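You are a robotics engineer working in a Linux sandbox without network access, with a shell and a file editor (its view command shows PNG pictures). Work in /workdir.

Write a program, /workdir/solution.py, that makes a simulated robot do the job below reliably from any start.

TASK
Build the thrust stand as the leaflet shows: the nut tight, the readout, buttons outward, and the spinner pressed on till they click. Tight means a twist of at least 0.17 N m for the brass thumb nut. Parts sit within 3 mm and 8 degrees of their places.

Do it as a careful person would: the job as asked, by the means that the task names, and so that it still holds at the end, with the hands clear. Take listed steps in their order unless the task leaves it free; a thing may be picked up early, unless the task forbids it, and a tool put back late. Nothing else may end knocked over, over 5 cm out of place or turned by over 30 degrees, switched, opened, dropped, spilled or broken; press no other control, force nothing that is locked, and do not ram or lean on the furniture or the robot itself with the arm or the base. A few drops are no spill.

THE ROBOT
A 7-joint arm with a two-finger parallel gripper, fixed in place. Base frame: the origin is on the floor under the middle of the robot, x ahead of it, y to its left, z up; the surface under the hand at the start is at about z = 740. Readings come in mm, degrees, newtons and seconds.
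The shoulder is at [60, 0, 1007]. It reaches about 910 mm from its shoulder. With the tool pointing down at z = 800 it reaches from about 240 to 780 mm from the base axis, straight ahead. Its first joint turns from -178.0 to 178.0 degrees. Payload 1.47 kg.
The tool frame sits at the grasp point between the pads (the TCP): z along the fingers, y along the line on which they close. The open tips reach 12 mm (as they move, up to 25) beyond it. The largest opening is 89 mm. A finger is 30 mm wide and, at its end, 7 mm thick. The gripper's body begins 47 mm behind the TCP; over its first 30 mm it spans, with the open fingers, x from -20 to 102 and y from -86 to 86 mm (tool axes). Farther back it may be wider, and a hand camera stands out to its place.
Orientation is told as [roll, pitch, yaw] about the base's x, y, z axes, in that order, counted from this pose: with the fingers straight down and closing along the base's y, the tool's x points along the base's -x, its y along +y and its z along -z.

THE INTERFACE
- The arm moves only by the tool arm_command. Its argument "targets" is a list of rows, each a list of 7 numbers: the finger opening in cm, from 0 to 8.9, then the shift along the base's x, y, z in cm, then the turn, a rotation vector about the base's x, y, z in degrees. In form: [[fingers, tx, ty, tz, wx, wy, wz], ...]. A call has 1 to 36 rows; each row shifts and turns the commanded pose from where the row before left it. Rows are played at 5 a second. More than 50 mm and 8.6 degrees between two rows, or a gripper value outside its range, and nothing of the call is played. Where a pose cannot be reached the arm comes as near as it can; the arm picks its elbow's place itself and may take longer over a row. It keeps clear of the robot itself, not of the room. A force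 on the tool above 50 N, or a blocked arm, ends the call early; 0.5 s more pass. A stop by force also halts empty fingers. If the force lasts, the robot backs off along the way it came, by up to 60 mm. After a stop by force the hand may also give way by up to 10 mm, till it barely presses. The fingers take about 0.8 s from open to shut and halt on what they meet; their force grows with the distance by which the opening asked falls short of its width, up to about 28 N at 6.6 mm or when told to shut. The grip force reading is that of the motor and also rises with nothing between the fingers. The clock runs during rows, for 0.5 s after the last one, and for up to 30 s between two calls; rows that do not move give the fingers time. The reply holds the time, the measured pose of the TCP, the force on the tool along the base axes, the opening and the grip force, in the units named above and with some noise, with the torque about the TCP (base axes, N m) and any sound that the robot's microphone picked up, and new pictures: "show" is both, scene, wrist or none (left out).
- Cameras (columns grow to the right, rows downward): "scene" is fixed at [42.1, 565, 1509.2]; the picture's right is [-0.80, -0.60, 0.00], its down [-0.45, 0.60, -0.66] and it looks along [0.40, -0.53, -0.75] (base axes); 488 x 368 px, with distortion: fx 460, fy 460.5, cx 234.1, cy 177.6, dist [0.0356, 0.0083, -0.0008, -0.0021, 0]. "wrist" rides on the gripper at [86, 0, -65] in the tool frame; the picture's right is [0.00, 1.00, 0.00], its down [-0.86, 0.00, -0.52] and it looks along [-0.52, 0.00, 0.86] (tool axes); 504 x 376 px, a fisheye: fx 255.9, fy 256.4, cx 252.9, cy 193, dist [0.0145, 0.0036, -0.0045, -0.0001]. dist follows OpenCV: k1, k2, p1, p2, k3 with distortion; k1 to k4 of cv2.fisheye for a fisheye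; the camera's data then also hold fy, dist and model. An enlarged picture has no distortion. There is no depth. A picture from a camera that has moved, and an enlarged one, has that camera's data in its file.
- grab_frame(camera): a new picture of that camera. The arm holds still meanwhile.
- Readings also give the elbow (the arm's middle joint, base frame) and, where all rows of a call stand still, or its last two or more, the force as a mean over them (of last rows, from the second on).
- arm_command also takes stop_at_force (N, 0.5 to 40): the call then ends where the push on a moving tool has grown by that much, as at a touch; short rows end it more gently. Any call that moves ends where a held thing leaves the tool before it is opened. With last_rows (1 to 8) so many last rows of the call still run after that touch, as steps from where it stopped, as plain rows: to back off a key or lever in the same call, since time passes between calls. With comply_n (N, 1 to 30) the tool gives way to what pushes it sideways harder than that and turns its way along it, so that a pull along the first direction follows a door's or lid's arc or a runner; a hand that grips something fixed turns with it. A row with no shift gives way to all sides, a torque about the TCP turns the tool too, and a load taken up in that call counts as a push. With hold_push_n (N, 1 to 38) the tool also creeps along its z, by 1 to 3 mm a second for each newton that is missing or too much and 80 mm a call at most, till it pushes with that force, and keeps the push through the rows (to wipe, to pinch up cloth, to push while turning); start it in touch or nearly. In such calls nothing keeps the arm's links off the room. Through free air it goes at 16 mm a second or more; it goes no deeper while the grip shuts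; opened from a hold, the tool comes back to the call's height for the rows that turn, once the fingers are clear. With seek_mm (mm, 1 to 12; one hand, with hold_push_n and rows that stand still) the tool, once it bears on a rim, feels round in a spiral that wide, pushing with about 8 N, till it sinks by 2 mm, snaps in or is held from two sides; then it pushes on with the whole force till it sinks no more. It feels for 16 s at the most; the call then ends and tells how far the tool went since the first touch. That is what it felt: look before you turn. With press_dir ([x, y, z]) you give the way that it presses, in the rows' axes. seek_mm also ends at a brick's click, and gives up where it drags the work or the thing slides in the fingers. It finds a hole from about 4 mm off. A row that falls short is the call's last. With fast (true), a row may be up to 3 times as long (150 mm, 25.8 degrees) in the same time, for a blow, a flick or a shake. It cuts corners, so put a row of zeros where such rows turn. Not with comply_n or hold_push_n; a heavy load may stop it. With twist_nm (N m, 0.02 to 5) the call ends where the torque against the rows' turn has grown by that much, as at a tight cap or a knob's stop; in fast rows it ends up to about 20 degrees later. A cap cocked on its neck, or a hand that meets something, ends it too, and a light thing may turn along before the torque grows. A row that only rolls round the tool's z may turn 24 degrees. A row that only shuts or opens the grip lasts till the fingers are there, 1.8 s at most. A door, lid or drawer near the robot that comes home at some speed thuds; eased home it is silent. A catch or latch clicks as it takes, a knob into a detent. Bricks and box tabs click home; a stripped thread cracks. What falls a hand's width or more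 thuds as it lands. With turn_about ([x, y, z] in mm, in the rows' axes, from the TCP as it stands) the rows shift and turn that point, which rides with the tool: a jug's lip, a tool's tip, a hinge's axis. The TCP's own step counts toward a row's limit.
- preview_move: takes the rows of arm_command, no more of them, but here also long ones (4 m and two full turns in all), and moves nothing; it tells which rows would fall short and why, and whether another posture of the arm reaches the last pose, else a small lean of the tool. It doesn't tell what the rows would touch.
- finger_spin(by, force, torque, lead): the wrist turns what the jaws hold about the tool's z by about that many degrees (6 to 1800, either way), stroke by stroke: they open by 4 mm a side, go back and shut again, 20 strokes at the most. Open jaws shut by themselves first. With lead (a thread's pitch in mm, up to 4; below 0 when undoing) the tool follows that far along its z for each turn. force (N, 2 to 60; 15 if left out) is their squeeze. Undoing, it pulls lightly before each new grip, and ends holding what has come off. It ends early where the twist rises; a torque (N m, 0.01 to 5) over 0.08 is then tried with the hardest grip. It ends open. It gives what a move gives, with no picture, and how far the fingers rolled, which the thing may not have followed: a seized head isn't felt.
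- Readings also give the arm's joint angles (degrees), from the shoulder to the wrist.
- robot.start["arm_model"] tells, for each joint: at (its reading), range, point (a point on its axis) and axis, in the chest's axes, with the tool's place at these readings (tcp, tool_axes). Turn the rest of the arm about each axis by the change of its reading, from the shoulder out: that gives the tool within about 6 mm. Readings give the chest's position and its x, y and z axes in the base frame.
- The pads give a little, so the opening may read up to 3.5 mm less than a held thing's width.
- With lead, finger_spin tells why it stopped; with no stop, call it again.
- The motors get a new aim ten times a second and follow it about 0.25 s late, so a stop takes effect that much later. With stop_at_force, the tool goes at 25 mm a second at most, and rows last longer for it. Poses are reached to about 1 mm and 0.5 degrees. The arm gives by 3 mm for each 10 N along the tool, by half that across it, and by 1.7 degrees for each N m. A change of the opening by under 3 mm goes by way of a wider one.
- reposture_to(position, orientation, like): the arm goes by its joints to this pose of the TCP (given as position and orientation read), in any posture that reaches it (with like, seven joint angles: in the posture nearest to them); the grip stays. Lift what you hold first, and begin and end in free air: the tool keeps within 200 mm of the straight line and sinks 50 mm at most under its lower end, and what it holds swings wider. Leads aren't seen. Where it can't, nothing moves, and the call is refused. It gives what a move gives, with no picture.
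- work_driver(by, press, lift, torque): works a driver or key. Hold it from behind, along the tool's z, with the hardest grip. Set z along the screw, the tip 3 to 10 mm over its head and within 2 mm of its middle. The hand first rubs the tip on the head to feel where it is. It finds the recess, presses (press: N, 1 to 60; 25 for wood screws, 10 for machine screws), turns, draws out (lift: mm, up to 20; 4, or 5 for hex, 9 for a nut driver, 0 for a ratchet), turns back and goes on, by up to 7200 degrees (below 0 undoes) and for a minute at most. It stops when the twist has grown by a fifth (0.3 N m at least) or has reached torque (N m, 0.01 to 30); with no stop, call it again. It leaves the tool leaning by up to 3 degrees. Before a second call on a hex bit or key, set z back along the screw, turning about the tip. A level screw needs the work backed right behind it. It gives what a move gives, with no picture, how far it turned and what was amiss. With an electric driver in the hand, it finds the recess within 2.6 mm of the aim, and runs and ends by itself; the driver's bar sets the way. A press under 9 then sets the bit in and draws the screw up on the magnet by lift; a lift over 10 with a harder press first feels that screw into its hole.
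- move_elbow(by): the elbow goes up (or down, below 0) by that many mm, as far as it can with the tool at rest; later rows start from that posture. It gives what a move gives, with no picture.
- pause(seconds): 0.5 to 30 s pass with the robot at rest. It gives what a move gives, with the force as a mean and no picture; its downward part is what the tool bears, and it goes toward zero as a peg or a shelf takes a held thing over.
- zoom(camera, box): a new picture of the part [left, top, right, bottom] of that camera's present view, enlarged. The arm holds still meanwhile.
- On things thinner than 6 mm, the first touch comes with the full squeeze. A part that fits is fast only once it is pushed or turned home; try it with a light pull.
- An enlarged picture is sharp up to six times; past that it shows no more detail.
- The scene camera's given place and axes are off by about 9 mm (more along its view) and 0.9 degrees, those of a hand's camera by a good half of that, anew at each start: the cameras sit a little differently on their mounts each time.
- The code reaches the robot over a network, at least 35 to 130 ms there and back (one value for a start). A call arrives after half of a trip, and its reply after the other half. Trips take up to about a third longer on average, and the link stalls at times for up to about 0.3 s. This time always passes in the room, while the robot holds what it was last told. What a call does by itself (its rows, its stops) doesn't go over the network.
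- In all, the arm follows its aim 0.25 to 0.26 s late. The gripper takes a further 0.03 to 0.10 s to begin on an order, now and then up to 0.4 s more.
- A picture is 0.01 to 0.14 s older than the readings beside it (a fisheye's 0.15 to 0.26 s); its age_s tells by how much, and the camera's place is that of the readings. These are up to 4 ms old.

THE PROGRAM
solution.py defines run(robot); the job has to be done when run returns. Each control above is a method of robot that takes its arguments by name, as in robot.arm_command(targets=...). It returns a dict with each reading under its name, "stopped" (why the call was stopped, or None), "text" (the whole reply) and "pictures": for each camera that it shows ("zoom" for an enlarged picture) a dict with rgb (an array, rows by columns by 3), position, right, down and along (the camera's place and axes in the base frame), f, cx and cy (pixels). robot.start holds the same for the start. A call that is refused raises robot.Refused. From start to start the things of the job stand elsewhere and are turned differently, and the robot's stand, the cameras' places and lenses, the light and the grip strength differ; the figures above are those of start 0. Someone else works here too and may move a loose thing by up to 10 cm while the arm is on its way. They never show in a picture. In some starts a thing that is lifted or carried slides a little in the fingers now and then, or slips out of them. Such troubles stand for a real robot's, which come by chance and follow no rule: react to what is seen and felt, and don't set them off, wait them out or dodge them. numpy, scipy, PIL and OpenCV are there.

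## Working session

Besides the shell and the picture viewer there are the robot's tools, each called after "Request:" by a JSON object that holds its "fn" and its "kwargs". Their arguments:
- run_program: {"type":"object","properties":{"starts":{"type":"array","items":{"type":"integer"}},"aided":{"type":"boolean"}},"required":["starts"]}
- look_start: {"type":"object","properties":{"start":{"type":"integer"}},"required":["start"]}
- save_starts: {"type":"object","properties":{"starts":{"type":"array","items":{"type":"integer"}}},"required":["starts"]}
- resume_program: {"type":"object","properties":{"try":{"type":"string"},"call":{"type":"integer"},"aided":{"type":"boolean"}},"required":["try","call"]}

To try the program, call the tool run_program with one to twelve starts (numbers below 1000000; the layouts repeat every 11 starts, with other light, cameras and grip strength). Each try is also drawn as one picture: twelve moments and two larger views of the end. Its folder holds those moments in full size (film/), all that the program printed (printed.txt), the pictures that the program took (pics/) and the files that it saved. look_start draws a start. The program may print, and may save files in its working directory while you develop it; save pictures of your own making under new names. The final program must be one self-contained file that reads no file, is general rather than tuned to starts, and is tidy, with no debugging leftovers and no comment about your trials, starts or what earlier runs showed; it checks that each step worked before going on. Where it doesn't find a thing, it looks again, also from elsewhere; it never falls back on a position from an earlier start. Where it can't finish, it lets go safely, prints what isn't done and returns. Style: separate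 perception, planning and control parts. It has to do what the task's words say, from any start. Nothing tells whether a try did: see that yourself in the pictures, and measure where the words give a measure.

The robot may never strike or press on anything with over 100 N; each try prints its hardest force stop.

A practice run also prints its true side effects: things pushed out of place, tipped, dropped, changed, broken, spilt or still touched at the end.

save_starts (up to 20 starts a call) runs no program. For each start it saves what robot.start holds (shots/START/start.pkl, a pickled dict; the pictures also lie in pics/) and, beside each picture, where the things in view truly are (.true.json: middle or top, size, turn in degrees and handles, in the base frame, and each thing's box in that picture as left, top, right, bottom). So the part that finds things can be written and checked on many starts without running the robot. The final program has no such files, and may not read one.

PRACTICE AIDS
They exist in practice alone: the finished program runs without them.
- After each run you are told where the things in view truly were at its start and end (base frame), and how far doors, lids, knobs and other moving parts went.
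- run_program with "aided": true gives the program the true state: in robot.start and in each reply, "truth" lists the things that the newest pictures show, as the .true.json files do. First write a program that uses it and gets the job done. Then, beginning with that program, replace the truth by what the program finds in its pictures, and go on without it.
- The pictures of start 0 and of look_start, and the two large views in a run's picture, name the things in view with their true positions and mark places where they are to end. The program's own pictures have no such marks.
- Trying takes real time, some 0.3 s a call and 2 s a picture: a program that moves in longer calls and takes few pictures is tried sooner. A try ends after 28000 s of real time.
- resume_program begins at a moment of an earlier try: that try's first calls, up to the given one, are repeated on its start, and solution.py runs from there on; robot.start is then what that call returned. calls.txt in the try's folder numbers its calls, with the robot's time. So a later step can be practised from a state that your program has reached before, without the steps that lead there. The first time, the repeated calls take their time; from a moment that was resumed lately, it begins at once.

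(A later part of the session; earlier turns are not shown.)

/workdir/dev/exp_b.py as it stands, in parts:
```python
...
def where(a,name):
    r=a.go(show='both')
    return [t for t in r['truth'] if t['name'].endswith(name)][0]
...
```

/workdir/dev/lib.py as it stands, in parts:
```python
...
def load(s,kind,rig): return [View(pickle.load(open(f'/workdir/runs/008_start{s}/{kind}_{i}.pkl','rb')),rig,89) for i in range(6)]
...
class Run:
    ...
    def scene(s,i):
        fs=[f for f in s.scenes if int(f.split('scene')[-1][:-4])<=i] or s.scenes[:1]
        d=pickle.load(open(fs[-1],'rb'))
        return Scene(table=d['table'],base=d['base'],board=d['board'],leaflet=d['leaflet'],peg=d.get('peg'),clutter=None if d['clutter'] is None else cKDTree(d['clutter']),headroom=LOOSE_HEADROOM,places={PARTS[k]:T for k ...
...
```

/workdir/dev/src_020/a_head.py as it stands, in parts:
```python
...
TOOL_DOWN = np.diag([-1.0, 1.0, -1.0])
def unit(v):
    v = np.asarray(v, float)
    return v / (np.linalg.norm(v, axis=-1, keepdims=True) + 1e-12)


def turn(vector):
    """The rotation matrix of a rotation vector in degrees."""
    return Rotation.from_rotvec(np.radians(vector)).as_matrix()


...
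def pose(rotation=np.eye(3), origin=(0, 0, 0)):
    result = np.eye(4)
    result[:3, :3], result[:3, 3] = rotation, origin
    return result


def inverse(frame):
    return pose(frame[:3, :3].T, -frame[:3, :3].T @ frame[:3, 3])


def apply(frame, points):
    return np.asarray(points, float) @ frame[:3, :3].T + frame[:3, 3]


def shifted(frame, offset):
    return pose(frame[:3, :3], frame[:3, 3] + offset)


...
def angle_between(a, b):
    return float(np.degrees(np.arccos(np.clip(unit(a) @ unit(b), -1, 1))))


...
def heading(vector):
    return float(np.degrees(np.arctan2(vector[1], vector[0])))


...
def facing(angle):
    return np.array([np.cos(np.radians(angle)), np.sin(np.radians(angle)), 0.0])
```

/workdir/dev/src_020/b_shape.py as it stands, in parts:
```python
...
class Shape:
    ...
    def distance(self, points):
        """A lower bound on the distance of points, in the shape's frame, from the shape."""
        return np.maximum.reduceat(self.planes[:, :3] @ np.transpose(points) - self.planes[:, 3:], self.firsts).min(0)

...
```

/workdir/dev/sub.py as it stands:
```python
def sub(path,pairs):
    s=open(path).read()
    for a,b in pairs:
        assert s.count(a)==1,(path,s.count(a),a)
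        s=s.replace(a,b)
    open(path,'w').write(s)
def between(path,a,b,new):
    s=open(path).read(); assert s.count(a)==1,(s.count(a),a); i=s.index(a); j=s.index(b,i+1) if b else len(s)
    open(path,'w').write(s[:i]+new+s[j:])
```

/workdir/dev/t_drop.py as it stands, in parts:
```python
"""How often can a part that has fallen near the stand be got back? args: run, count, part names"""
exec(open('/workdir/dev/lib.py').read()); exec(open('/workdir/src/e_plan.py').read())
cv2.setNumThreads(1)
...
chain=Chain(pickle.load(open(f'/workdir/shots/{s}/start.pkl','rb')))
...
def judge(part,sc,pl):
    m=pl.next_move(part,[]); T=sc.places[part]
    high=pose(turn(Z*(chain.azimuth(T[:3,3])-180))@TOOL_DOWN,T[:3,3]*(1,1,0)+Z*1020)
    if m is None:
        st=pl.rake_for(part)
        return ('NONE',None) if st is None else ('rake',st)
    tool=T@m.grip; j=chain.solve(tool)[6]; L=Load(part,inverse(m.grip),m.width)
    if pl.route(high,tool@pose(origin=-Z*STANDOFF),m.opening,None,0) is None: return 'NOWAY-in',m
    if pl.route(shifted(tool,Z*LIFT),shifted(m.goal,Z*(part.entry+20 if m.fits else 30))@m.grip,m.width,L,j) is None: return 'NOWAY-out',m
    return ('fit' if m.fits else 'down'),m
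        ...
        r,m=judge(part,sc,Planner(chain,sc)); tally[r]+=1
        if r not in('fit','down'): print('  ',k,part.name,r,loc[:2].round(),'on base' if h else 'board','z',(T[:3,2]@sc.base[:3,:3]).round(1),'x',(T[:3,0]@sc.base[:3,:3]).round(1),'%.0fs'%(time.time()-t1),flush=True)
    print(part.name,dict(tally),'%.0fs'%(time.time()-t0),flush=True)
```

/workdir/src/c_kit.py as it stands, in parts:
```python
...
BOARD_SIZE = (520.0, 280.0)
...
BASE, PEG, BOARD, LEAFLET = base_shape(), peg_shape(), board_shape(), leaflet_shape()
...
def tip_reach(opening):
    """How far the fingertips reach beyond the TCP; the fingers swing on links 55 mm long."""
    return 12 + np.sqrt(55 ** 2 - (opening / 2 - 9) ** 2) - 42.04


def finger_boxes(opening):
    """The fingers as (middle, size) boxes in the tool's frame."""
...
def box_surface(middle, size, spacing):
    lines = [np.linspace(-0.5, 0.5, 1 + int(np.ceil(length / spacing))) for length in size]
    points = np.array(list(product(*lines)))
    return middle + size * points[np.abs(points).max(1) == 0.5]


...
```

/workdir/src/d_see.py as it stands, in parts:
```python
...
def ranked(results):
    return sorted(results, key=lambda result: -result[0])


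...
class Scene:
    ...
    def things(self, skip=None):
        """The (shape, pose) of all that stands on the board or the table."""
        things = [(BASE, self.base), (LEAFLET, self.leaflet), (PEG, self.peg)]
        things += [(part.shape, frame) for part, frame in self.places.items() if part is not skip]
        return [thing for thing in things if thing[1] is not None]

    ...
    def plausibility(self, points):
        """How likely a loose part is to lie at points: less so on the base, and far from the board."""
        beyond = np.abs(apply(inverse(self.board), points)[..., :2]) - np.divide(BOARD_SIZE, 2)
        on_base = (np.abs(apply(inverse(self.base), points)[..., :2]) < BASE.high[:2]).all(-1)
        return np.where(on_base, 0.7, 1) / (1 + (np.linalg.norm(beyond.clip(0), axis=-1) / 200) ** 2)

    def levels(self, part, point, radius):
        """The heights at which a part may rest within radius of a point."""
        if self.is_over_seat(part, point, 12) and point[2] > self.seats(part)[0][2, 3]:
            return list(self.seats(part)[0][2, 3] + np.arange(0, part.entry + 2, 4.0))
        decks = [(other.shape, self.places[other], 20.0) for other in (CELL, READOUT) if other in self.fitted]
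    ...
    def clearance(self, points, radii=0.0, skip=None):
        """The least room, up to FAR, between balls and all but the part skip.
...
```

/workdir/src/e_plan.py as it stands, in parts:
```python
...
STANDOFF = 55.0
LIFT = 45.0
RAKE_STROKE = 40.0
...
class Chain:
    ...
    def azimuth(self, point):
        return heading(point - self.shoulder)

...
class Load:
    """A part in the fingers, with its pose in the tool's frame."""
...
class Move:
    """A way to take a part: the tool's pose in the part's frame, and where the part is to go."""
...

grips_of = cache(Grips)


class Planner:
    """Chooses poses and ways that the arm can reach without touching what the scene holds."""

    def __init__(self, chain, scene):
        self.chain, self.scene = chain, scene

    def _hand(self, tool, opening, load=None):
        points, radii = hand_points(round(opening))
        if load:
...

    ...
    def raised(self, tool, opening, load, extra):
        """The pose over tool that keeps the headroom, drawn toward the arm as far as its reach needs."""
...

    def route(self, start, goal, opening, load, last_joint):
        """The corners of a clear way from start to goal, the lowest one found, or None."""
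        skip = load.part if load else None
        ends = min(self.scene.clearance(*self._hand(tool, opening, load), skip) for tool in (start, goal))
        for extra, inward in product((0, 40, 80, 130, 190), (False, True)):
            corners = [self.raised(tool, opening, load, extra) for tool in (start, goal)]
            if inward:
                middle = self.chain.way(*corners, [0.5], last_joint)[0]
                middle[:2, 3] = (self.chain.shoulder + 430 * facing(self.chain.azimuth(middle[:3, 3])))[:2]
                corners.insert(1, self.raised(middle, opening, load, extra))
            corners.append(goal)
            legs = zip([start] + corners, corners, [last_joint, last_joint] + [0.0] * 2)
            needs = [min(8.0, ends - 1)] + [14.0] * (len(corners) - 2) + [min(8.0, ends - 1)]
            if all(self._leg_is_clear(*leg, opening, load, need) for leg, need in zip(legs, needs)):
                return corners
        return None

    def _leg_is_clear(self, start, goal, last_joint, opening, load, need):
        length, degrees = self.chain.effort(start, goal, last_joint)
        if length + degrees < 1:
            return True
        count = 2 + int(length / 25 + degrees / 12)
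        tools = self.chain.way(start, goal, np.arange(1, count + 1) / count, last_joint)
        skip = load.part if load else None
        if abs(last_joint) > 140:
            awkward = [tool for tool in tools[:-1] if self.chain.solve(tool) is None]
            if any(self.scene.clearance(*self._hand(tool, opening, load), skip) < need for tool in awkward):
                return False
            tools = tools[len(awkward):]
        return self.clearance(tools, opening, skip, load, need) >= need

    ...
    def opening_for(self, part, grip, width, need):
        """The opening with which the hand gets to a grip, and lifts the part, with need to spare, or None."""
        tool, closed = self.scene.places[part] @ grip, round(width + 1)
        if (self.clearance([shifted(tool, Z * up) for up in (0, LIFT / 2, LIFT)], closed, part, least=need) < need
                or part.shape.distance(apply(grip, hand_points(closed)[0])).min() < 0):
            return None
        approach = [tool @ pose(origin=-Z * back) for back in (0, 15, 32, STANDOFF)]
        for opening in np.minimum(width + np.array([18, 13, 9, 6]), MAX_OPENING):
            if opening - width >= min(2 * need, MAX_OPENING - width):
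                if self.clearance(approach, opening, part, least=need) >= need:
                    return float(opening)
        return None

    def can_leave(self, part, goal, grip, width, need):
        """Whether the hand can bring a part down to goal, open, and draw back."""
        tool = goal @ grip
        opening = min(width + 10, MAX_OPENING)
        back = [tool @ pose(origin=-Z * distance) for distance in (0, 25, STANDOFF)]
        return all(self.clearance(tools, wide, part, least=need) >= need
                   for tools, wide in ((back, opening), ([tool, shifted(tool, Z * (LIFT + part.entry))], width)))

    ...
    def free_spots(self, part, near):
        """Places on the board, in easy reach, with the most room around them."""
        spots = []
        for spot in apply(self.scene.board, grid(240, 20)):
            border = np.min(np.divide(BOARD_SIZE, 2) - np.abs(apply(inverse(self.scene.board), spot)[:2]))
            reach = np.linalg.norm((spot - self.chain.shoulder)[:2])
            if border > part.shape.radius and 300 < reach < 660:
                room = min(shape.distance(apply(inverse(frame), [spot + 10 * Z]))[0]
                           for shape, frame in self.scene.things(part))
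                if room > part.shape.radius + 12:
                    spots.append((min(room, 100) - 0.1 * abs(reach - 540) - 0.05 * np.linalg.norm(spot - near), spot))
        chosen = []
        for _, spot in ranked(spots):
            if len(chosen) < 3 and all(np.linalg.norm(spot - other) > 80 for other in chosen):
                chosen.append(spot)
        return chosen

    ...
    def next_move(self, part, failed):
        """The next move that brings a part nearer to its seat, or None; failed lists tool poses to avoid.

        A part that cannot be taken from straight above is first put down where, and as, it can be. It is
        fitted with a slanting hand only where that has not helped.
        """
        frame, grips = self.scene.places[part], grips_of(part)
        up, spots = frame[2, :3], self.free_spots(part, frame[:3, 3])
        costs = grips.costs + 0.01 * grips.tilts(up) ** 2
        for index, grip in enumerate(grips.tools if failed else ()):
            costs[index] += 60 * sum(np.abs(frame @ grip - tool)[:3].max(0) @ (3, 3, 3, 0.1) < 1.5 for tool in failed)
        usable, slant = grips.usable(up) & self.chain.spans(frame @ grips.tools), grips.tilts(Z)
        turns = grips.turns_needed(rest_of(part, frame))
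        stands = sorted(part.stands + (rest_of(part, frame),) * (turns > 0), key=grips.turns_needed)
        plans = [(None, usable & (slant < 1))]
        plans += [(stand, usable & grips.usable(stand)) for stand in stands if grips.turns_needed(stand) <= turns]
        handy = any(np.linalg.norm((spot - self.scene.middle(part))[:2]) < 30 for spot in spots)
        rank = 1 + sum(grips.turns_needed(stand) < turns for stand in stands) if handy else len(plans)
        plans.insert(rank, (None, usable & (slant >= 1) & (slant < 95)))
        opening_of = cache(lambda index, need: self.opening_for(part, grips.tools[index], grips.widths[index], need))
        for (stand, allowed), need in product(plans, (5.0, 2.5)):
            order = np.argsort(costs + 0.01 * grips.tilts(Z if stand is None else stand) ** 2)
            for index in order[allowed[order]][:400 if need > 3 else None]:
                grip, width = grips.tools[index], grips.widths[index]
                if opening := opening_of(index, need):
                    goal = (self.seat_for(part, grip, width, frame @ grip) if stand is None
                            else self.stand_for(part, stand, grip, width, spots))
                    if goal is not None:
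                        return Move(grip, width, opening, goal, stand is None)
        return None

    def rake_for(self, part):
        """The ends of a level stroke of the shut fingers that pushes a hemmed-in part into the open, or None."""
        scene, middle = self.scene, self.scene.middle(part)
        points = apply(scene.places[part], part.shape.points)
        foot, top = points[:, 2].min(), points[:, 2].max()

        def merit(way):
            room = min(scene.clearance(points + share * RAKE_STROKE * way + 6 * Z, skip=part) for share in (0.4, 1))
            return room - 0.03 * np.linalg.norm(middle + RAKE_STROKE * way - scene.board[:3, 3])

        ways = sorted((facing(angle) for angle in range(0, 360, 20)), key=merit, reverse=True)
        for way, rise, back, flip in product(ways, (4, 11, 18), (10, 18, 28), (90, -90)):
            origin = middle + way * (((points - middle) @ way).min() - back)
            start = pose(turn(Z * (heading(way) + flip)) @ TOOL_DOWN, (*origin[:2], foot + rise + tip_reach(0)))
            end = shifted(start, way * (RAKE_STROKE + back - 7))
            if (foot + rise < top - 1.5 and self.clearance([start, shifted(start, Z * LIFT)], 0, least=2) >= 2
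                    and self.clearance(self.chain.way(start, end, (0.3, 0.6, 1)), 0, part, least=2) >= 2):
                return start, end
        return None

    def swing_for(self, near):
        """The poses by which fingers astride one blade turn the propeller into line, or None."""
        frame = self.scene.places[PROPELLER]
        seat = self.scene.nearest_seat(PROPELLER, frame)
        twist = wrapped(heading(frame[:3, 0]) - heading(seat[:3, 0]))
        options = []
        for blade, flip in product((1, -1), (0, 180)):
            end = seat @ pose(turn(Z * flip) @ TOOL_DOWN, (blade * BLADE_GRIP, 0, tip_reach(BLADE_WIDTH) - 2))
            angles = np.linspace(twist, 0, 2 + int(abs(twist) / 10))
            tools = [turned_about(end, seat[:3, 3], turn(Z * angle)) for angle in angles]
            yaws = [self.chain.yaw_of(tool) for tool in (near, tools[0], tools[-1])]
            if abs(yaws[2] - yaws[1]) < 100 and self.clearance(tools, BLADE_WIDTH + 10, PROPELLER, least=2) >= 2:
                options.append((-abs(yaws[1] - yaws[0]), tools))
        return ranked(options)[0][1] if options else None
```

```bash
cd /workdir; python3 - <<'E'
exec(open('dev/sub.py').read())
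between('src/e_plan.py','    def route(self','    def _leg_is_clear','''    def route(self, start, goal, opening, load, last_joint):
        """The corners of a clear way from start to goal, the lowest one found, or None.

        Where there is no room straight above, it leaves and arrives along the fingers.
        """
        skip = load.part if load else None
        need = min(8.0, *(self.scene.clearance(*self._hand(tool, opening, load), skip) - 1 for tool in (start, goal)))
        for backs, extra, inward in product(((0, 0), (70, 0), (0, 70), (70, 70)), (0, 40, 80, 130, 190), (False, True)):
            first, last = drawn_back(start, backs[0]), drawn_back(goal, backs[1])
            level = [self.raised(tool, opening, load, extra) for tool in (first, last)]
            if inward:
                middle = self.chain.way(*level, [0.5], last_joint)[0]
                middle[:2, 3] = (self.chain.shoulder + 430 * facing(self.chain.azimuth(middle[:3, 3])))[:2]
                level.insert(1, self.raised(middle, opening, load, extra))
            corners = [first, *level, last, goal]
            legs = zip([start] + corners, corners, [last_joint] * 3 + [0.0] * 3)
            needs = [need] * 2 + [14.0] * (len(level) - 1) + [need] * 2
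            if all(self._leg_is_clear(*leg, opening, load, least) for leg, least in zip(legs, needs)):
                return corners
        return None

''')
between('src/e_plan.py','    def rake_for(self','    def swing_for','''    def ways_out(self, part):
        """The level directions in which a part can slide freely, those that give it the most room first."""
        frame, shape = self.scene.places[part], part.shape
        points, middle = apply(frame, shape.points[::2]) + 1.5 * Z, self.scene.middle(part)
        lengthwise = frame[:3, np.argmax(shape.high - shape.low)]
        options = []
        for way in (facing(heading(lengthwise) + angle) for angle in range(0, 360, 15)):
            ahead = middle + np.outer((1, 2.5), RAKE_STROKE * way)
            room = sum(other.distance(apply(inverse(place), ahead)).clip(0, 70).sum()
                       for other, place in self.scene.things(part))
            jam = min(0, *(self.scene.clearance(points + share * RAKE_STROKE * way, skip=part) for share in (0.3, 0.6, 1)))
            if jam > -4 and self.scene.off_board(ahead[0]) < max(10, self.scene.off_board(middle)):
                options.append((room + 15 * jam, way))
        return [way for _, way in ranked(options)]

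    def rake_for(self, part, failed):
        """The ends of a level stroke of the shut fingers that pushes a hemmed-in part into the open, or None."""
        frame, middle = self.scene.places[part], self.scene.middle(part)
        foot = apply(frame, part.shape.points)[:, 2].min()
        tips = np.concatenate([box_surface(at, np.array(size), 4) for at, size in finger_boxes(0)[:4]])
        ways, backs = self.ways_out(part), np.arange(0, part.shape.radius + 36, 3)
        for chosen, lean in product((ways[:5], ways[5:]), (0, 20, 35, 50)):
            for way, toward, spin in product(chosen, range(0, 360, 30) if lean else [0], (0, 90, 180, 270)):
                yaw = heading(way) + toward
                rotation = turn(facing(yaw + 90) * lean) @ turn(Z * (yaw + spin)) @ TOOL_DOWN
                offsets = tips @ rotation.T
                over = np.r_[middle[:2] - (rotation @ Z)[:2] * tip_reach(0), foot - offsets[:, 2].min()]
                if self.clearance([pose(rotation, over + 20 * Z)], 0, part, least=0) < 0:
                    continue
                for rise, aside in product((2, 7), (0, 4, -4)):
                    origins = over + rise * Z + aside * np.cross(Z, way) - np.outer(backs, way)
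                    gaps = np.array([part.shape.distance(apply(inverse(frame), at + offsets)).min() for at in origins])
                    if gaps.min() > -1 or gaps[-1] < 3.5 or rise > middle[2] - foot:
                        continue
                    start = pose(rotation, origins[np.flatnonzero(gaps < 3.5)[-1] + 1])
                    stroke = [shifted(start, way * (RAKE_STROKE + 6) * share) for share in (0.25, 0.5, 0.75, 1)]
                    if (not times_tried(start, failed)
                            and self.clearance([start, drawn_back(start, 17), drawn_back(start, 35)], 0, least=1) >= 1
                            and self.clearance(stroke + [drawn_back(stroke[-1], 35)], 0, part, least=1) >= 1):
                        return start, stroke[-1]
        return None

''')
sub('src/e_plan.py',[
('''        for index, grip in enumerate(grips.tools if failed else ()):
            costs[index] += 60 * sum(np.abs(frame @ grip - tool)[:3].max(0) @ (3, 3, 3, 0.1) < 1.5 for tool in failed)
''','''        costs += 60 * times_tried(frame @ grips.tools, failed)
'''),
('''grips_of = cache(Grips)
''','''grips_of = cache(Grips)


def drawn_back(tool, distance):
    return tool @ pose(origin=-Z * distance)


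def times_tried(tools, tried):
    """How many of the poses tried are much like a tool pose, or like each of many."""
    return sum(np.abs(tools - other)[..., :3, :].max(-2) @ (3, 3, 3, 0.1) < 1.5 for other in tried)
'''),
('approach = [tool @ pose(origin=-Z * back) for back in (0, 15, 32, STANDOFF)]','approach = [drawn_back(tool, back) for back in (0, 15, 32, STANDOFF)]'),
('back = [tool @ pose(origin=-Z * distance) for distance in (0, 25, STANDOFF)]','back = [drawn_back(tool, distance) for distance in (0, 25, STANDOFF)]'),
('''                    if goal is not None:
                        return Move(grip, width, opening, goal, stand is None)
        return None
''','''                    if goal is not None and self.can_carry(part, grip, width, goal):
                        return Move(grip, width, opening, goal, stand is None)
        return None

    def can_carry(self, part, grip, width, goal):
        """Whether there is a clear way for a part, once lifted, to over its goal."""
        start, end = shifted(self.scene.places[part], Z * LIFT) @ grip, shifted(goal, Z * (part.entry + 20)) @ grip
        return self.route(start, end, width, Load(part, inverse(grip), width), 0.0) is not None
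'''),
])
sub('src/d_see.py',[
('''        beyond = np.abs(apply(inverse(self.board), points)[..., :2]) - np.divide(BOARD_SIZE, 2)
        on_base = (np.abs(apply(inverse(self.base), points)[..., :2]) < BASE.high[:2]).all(-1)
        return np.where(on_base, 0.7, 1) / (1 + (np.linalg.norm(beyond.clip(0), axis=-1) / 200) ** 2)
''','''        on_base = (np.abs(apply(inverse(self.base), points)[..., :2]) < BASE.high[:2]).all(-1)
        return np.where(on_base, 0.7, 1) / (1 + (self.off_board(points).clip(0) / 200) ** 2)

    def off_board(self, points):
        """How far points lie beyond the board's border, below 0 on the board."""
        return (np.abs(apply(inverse(self.board), points)[..., :2]) - np.divide(BOARD_SIZE, 2)).max(-1)
''')])
sub('src/e_plan.py',[
('''            border = np.min(np.divide(BOARD_SIZE, 2) - np.abs(apply(inverse(self.scene.board), spot)[:2]))
            reach = np.linalg.norm((spot - self.chain.shoulder)[:2])
            if border > part.shape.radius and 300 < reach < 660:
''','''            reach = np.linalg.norm((spot - self.chain.shoulder)[:2])
            if self.scene.off_board(spot) < -part.shape.radius and 300 < reach < 660:
''')])
sub('dev/t_drop.py',[('pl.rake_for(part)','pl.rake_for(part,[])'),
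("""        return ('NONE',None) if st is None else ('rake',st)
""","""        if st is None: return 'NONE',None
        if pl.route(high,drawn_back(st[0],35),0,None,0) is None: return 'rake-NOWAY',st
        return 'rake',st
"""),
("'%.0fs'%(time.time()-t1),flush=True)","'%.0fs'%(time.time()-t1),*(['way',(unit((m[1]-m[0])[:3,3])@sc.base[:3,:3]).round(1),'lean',round(angle_between(m[0][:3,2],-Z))] if r[:4]=='rake' else []),flush=True)")])
E
(OMP_NUM_THREADS=1 timeout 560 python3 dev/t_drop.py 020_start11 40 spinner > /tmp/a.txt 2>&1 &  OMP_NUM_THREADS=1 timeout 560 python3 dev/t_drop.py 020_start11 30 propeller motor nut > /tmp/b.txt 2>&1; wait); cat /tmp/a.txt /tmp/b.txt
```

```text
   4 spinner rake [31. 55.] on base z [-0.5 -0.8 -0.3] x [-0.1 -0.2  1. ] 23s way [ 1. -0. -0.] lean 20
   12 spinner rake [56. 31.] on base z [-0.7  0.7 -0.3] x [-0.2  0.2  1. ] 17s way [ 0.7 -0.7 -0. ] lean 35
   15 spinner rake [66. 40.] on base z [-0. -0.  1.] x [-0.7 -0.7 -0. ] 10s way [ 1. -0. -0.] lean 35
   16 spinner rake [ 57. -27.] on base z [ 0.7  0.6 -0.3] x [0.2 0.2 1. ] 3s way [ 1.  -0.1 -0. ] lean 20
   19 spinner rake [65. 19.] on base z [ 0.   1.  -0.3] x [0.  0.3 1. ] 9s way [ 0.9 -0.5 -0. ] lean 35
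   25 spinner rake [ 62. -11.] on base z [ 0.1 -1.  -0.3] x [ 0.  -0.3  1. ] 11s way [ 1.  -0.2 -0. ] lean 20
   26 spinner NOWAY-in [-49. 100.] board z [-0.8 -0.6 -0.3] x [-0.2 -0.1  1. ] 35s
   28 spinner rake [10. 55.] on base z [ 0. -0.  1.] x [ 0.6 -0.8 -0. ] 27s way [ 1.   0.2 -0. ] lean 20
   35 spinner rake [ 25. -48.] on base z [ 0.5 -0.8 -0.3] x [ 0.1 -0.2  1. ] 6s way [ 0.1 -1.  -0. ] lean 20
   36 spinner rake [60. 30.] on base z [-0.  0.  1.] x [-0.2  1.  -0. ] 12s way [ 0.8 -0.5 -0. ] lean 35
spinner {'down': 22, 'fit': 8, 'rake': 9, 'NOWAY-in': 1} 238s
   8 thumb nut rake [ 99. -15.] board z [-0.9  0.5  0. ] x [0. 0. 1.] 45s way [ 0. -1. -0.] lean 0
thumb nut {'down': 17, 'fit': 12, 'rake': 1} 88s
   0 motor rake [ 3. 90.] board z [ 0.9  0.4 -0. ] x [0. 0. 1.] 10s way [-0.8  0.6  0. ] lean 20
motor {'rake': 1, 'down': 17, 'fit': 12} 89s
   0 propeller rake [ 63. -44.] on base z [0. 0. 1.] x [ 0.1  1.  -0. ] 4s way [ 0.4 -0.9 -0. ] lean 20
   2 propeller rake [35. 71.] board z [-0. -0.  1.] x [-1.  -0.1 -0. ] 28s way [-1.  -0.1  0. ] lean 20
   4 propeller rake [ 99. -15.] board z [-0.  0.  1.] x [-0.1  1.  -0. ] 55s way [ 0.1  1.  -0. ] lean 20
   5 propeller rake [ 38. -14.] on base z [ 0. -0.  1.] x [ 0.7 -0.7 -0. ] 20s way [ 0.7  0.7 -0. ] lean 20
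   10 propeller rake [ 35. -24.] on base z [ 0. -0.  1.] x [ 0. -1. -0.] 32s way [-0.5 -0.9  0. ] lean 20
   11 propeller rake [ 62. -11.] on base z [0. 0. 1.] x [ 0.6  0.8 -0. ] 2s way [ 1.  -0.1 -0. ] lean 20
   12 propeller rake [ 71. -50.] on base z [0. 0. 1.] x [ 0.2  1.  -0. ] 2s way [ 1.  -0.2 -0. ] lean 0
   13 propeller rake [10. 55.] on base z [ 0. -0.  1.] x [ 0.6 -0.8 -0. ] 22s way [ 1.   0.2 -0. ] lean 20
   16 propeller rake [-12.  91.] board z [0. 0. 1.] x [ 1.   0.3 -0. ] 13s way [-0.7  0.7  0. ] lean 35
   17 propeller rake [-60. -47.] on base z [-0.  0.  1.] x [-0.6  0.8 -0. ] 9s way [ 0.1 -1.  -0. ] lean 20
   18 propeller rake [60. 30.] on base z [-0.  0.  1.] x [-0.2  1.  -0. ] 4s way [ 0.8 -0.5 -0. ] lean 20
   20 propeller rake [ 63. -32.] on base z [-0. -0.  1.] x [-0.7 -0.8 -0. ] 2s way [ 1.   0.1 -0. ] lean 20
   22 propeller rake [43. 39.] on base z [-0.  0.  1.] x [-0.1  1.  -0. ] 5s way [ 0.1  1.  -0. ] lean 50
   24 propeller rake [ 30. -50.] on base z [0. 0. 1.] x [ 0.3  0.9 -0. ] 9s way [-0.3 -0.9  0. ] lean 20
   25 propeller NONE [37. 17.] on base z [-0.  0.  1.] x [-0.3  0.9 -0. ] 21s
   27 propeller rake [ 76. -47.] on base z [0. 0. 1.] x [ 0.9  0.4 -0. ] 1s way [ 1.  -0.1 -0. ] lean 0
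   28 propeller rake [-72.  56.] on base z [0. 0. 1.] x [ 0.5  0.8 -0. ] 2s way [ 0.  1. -0.] lean 0
propeller {'rake': 16, 'fit': 13, 'NONE': 1} 256s
```

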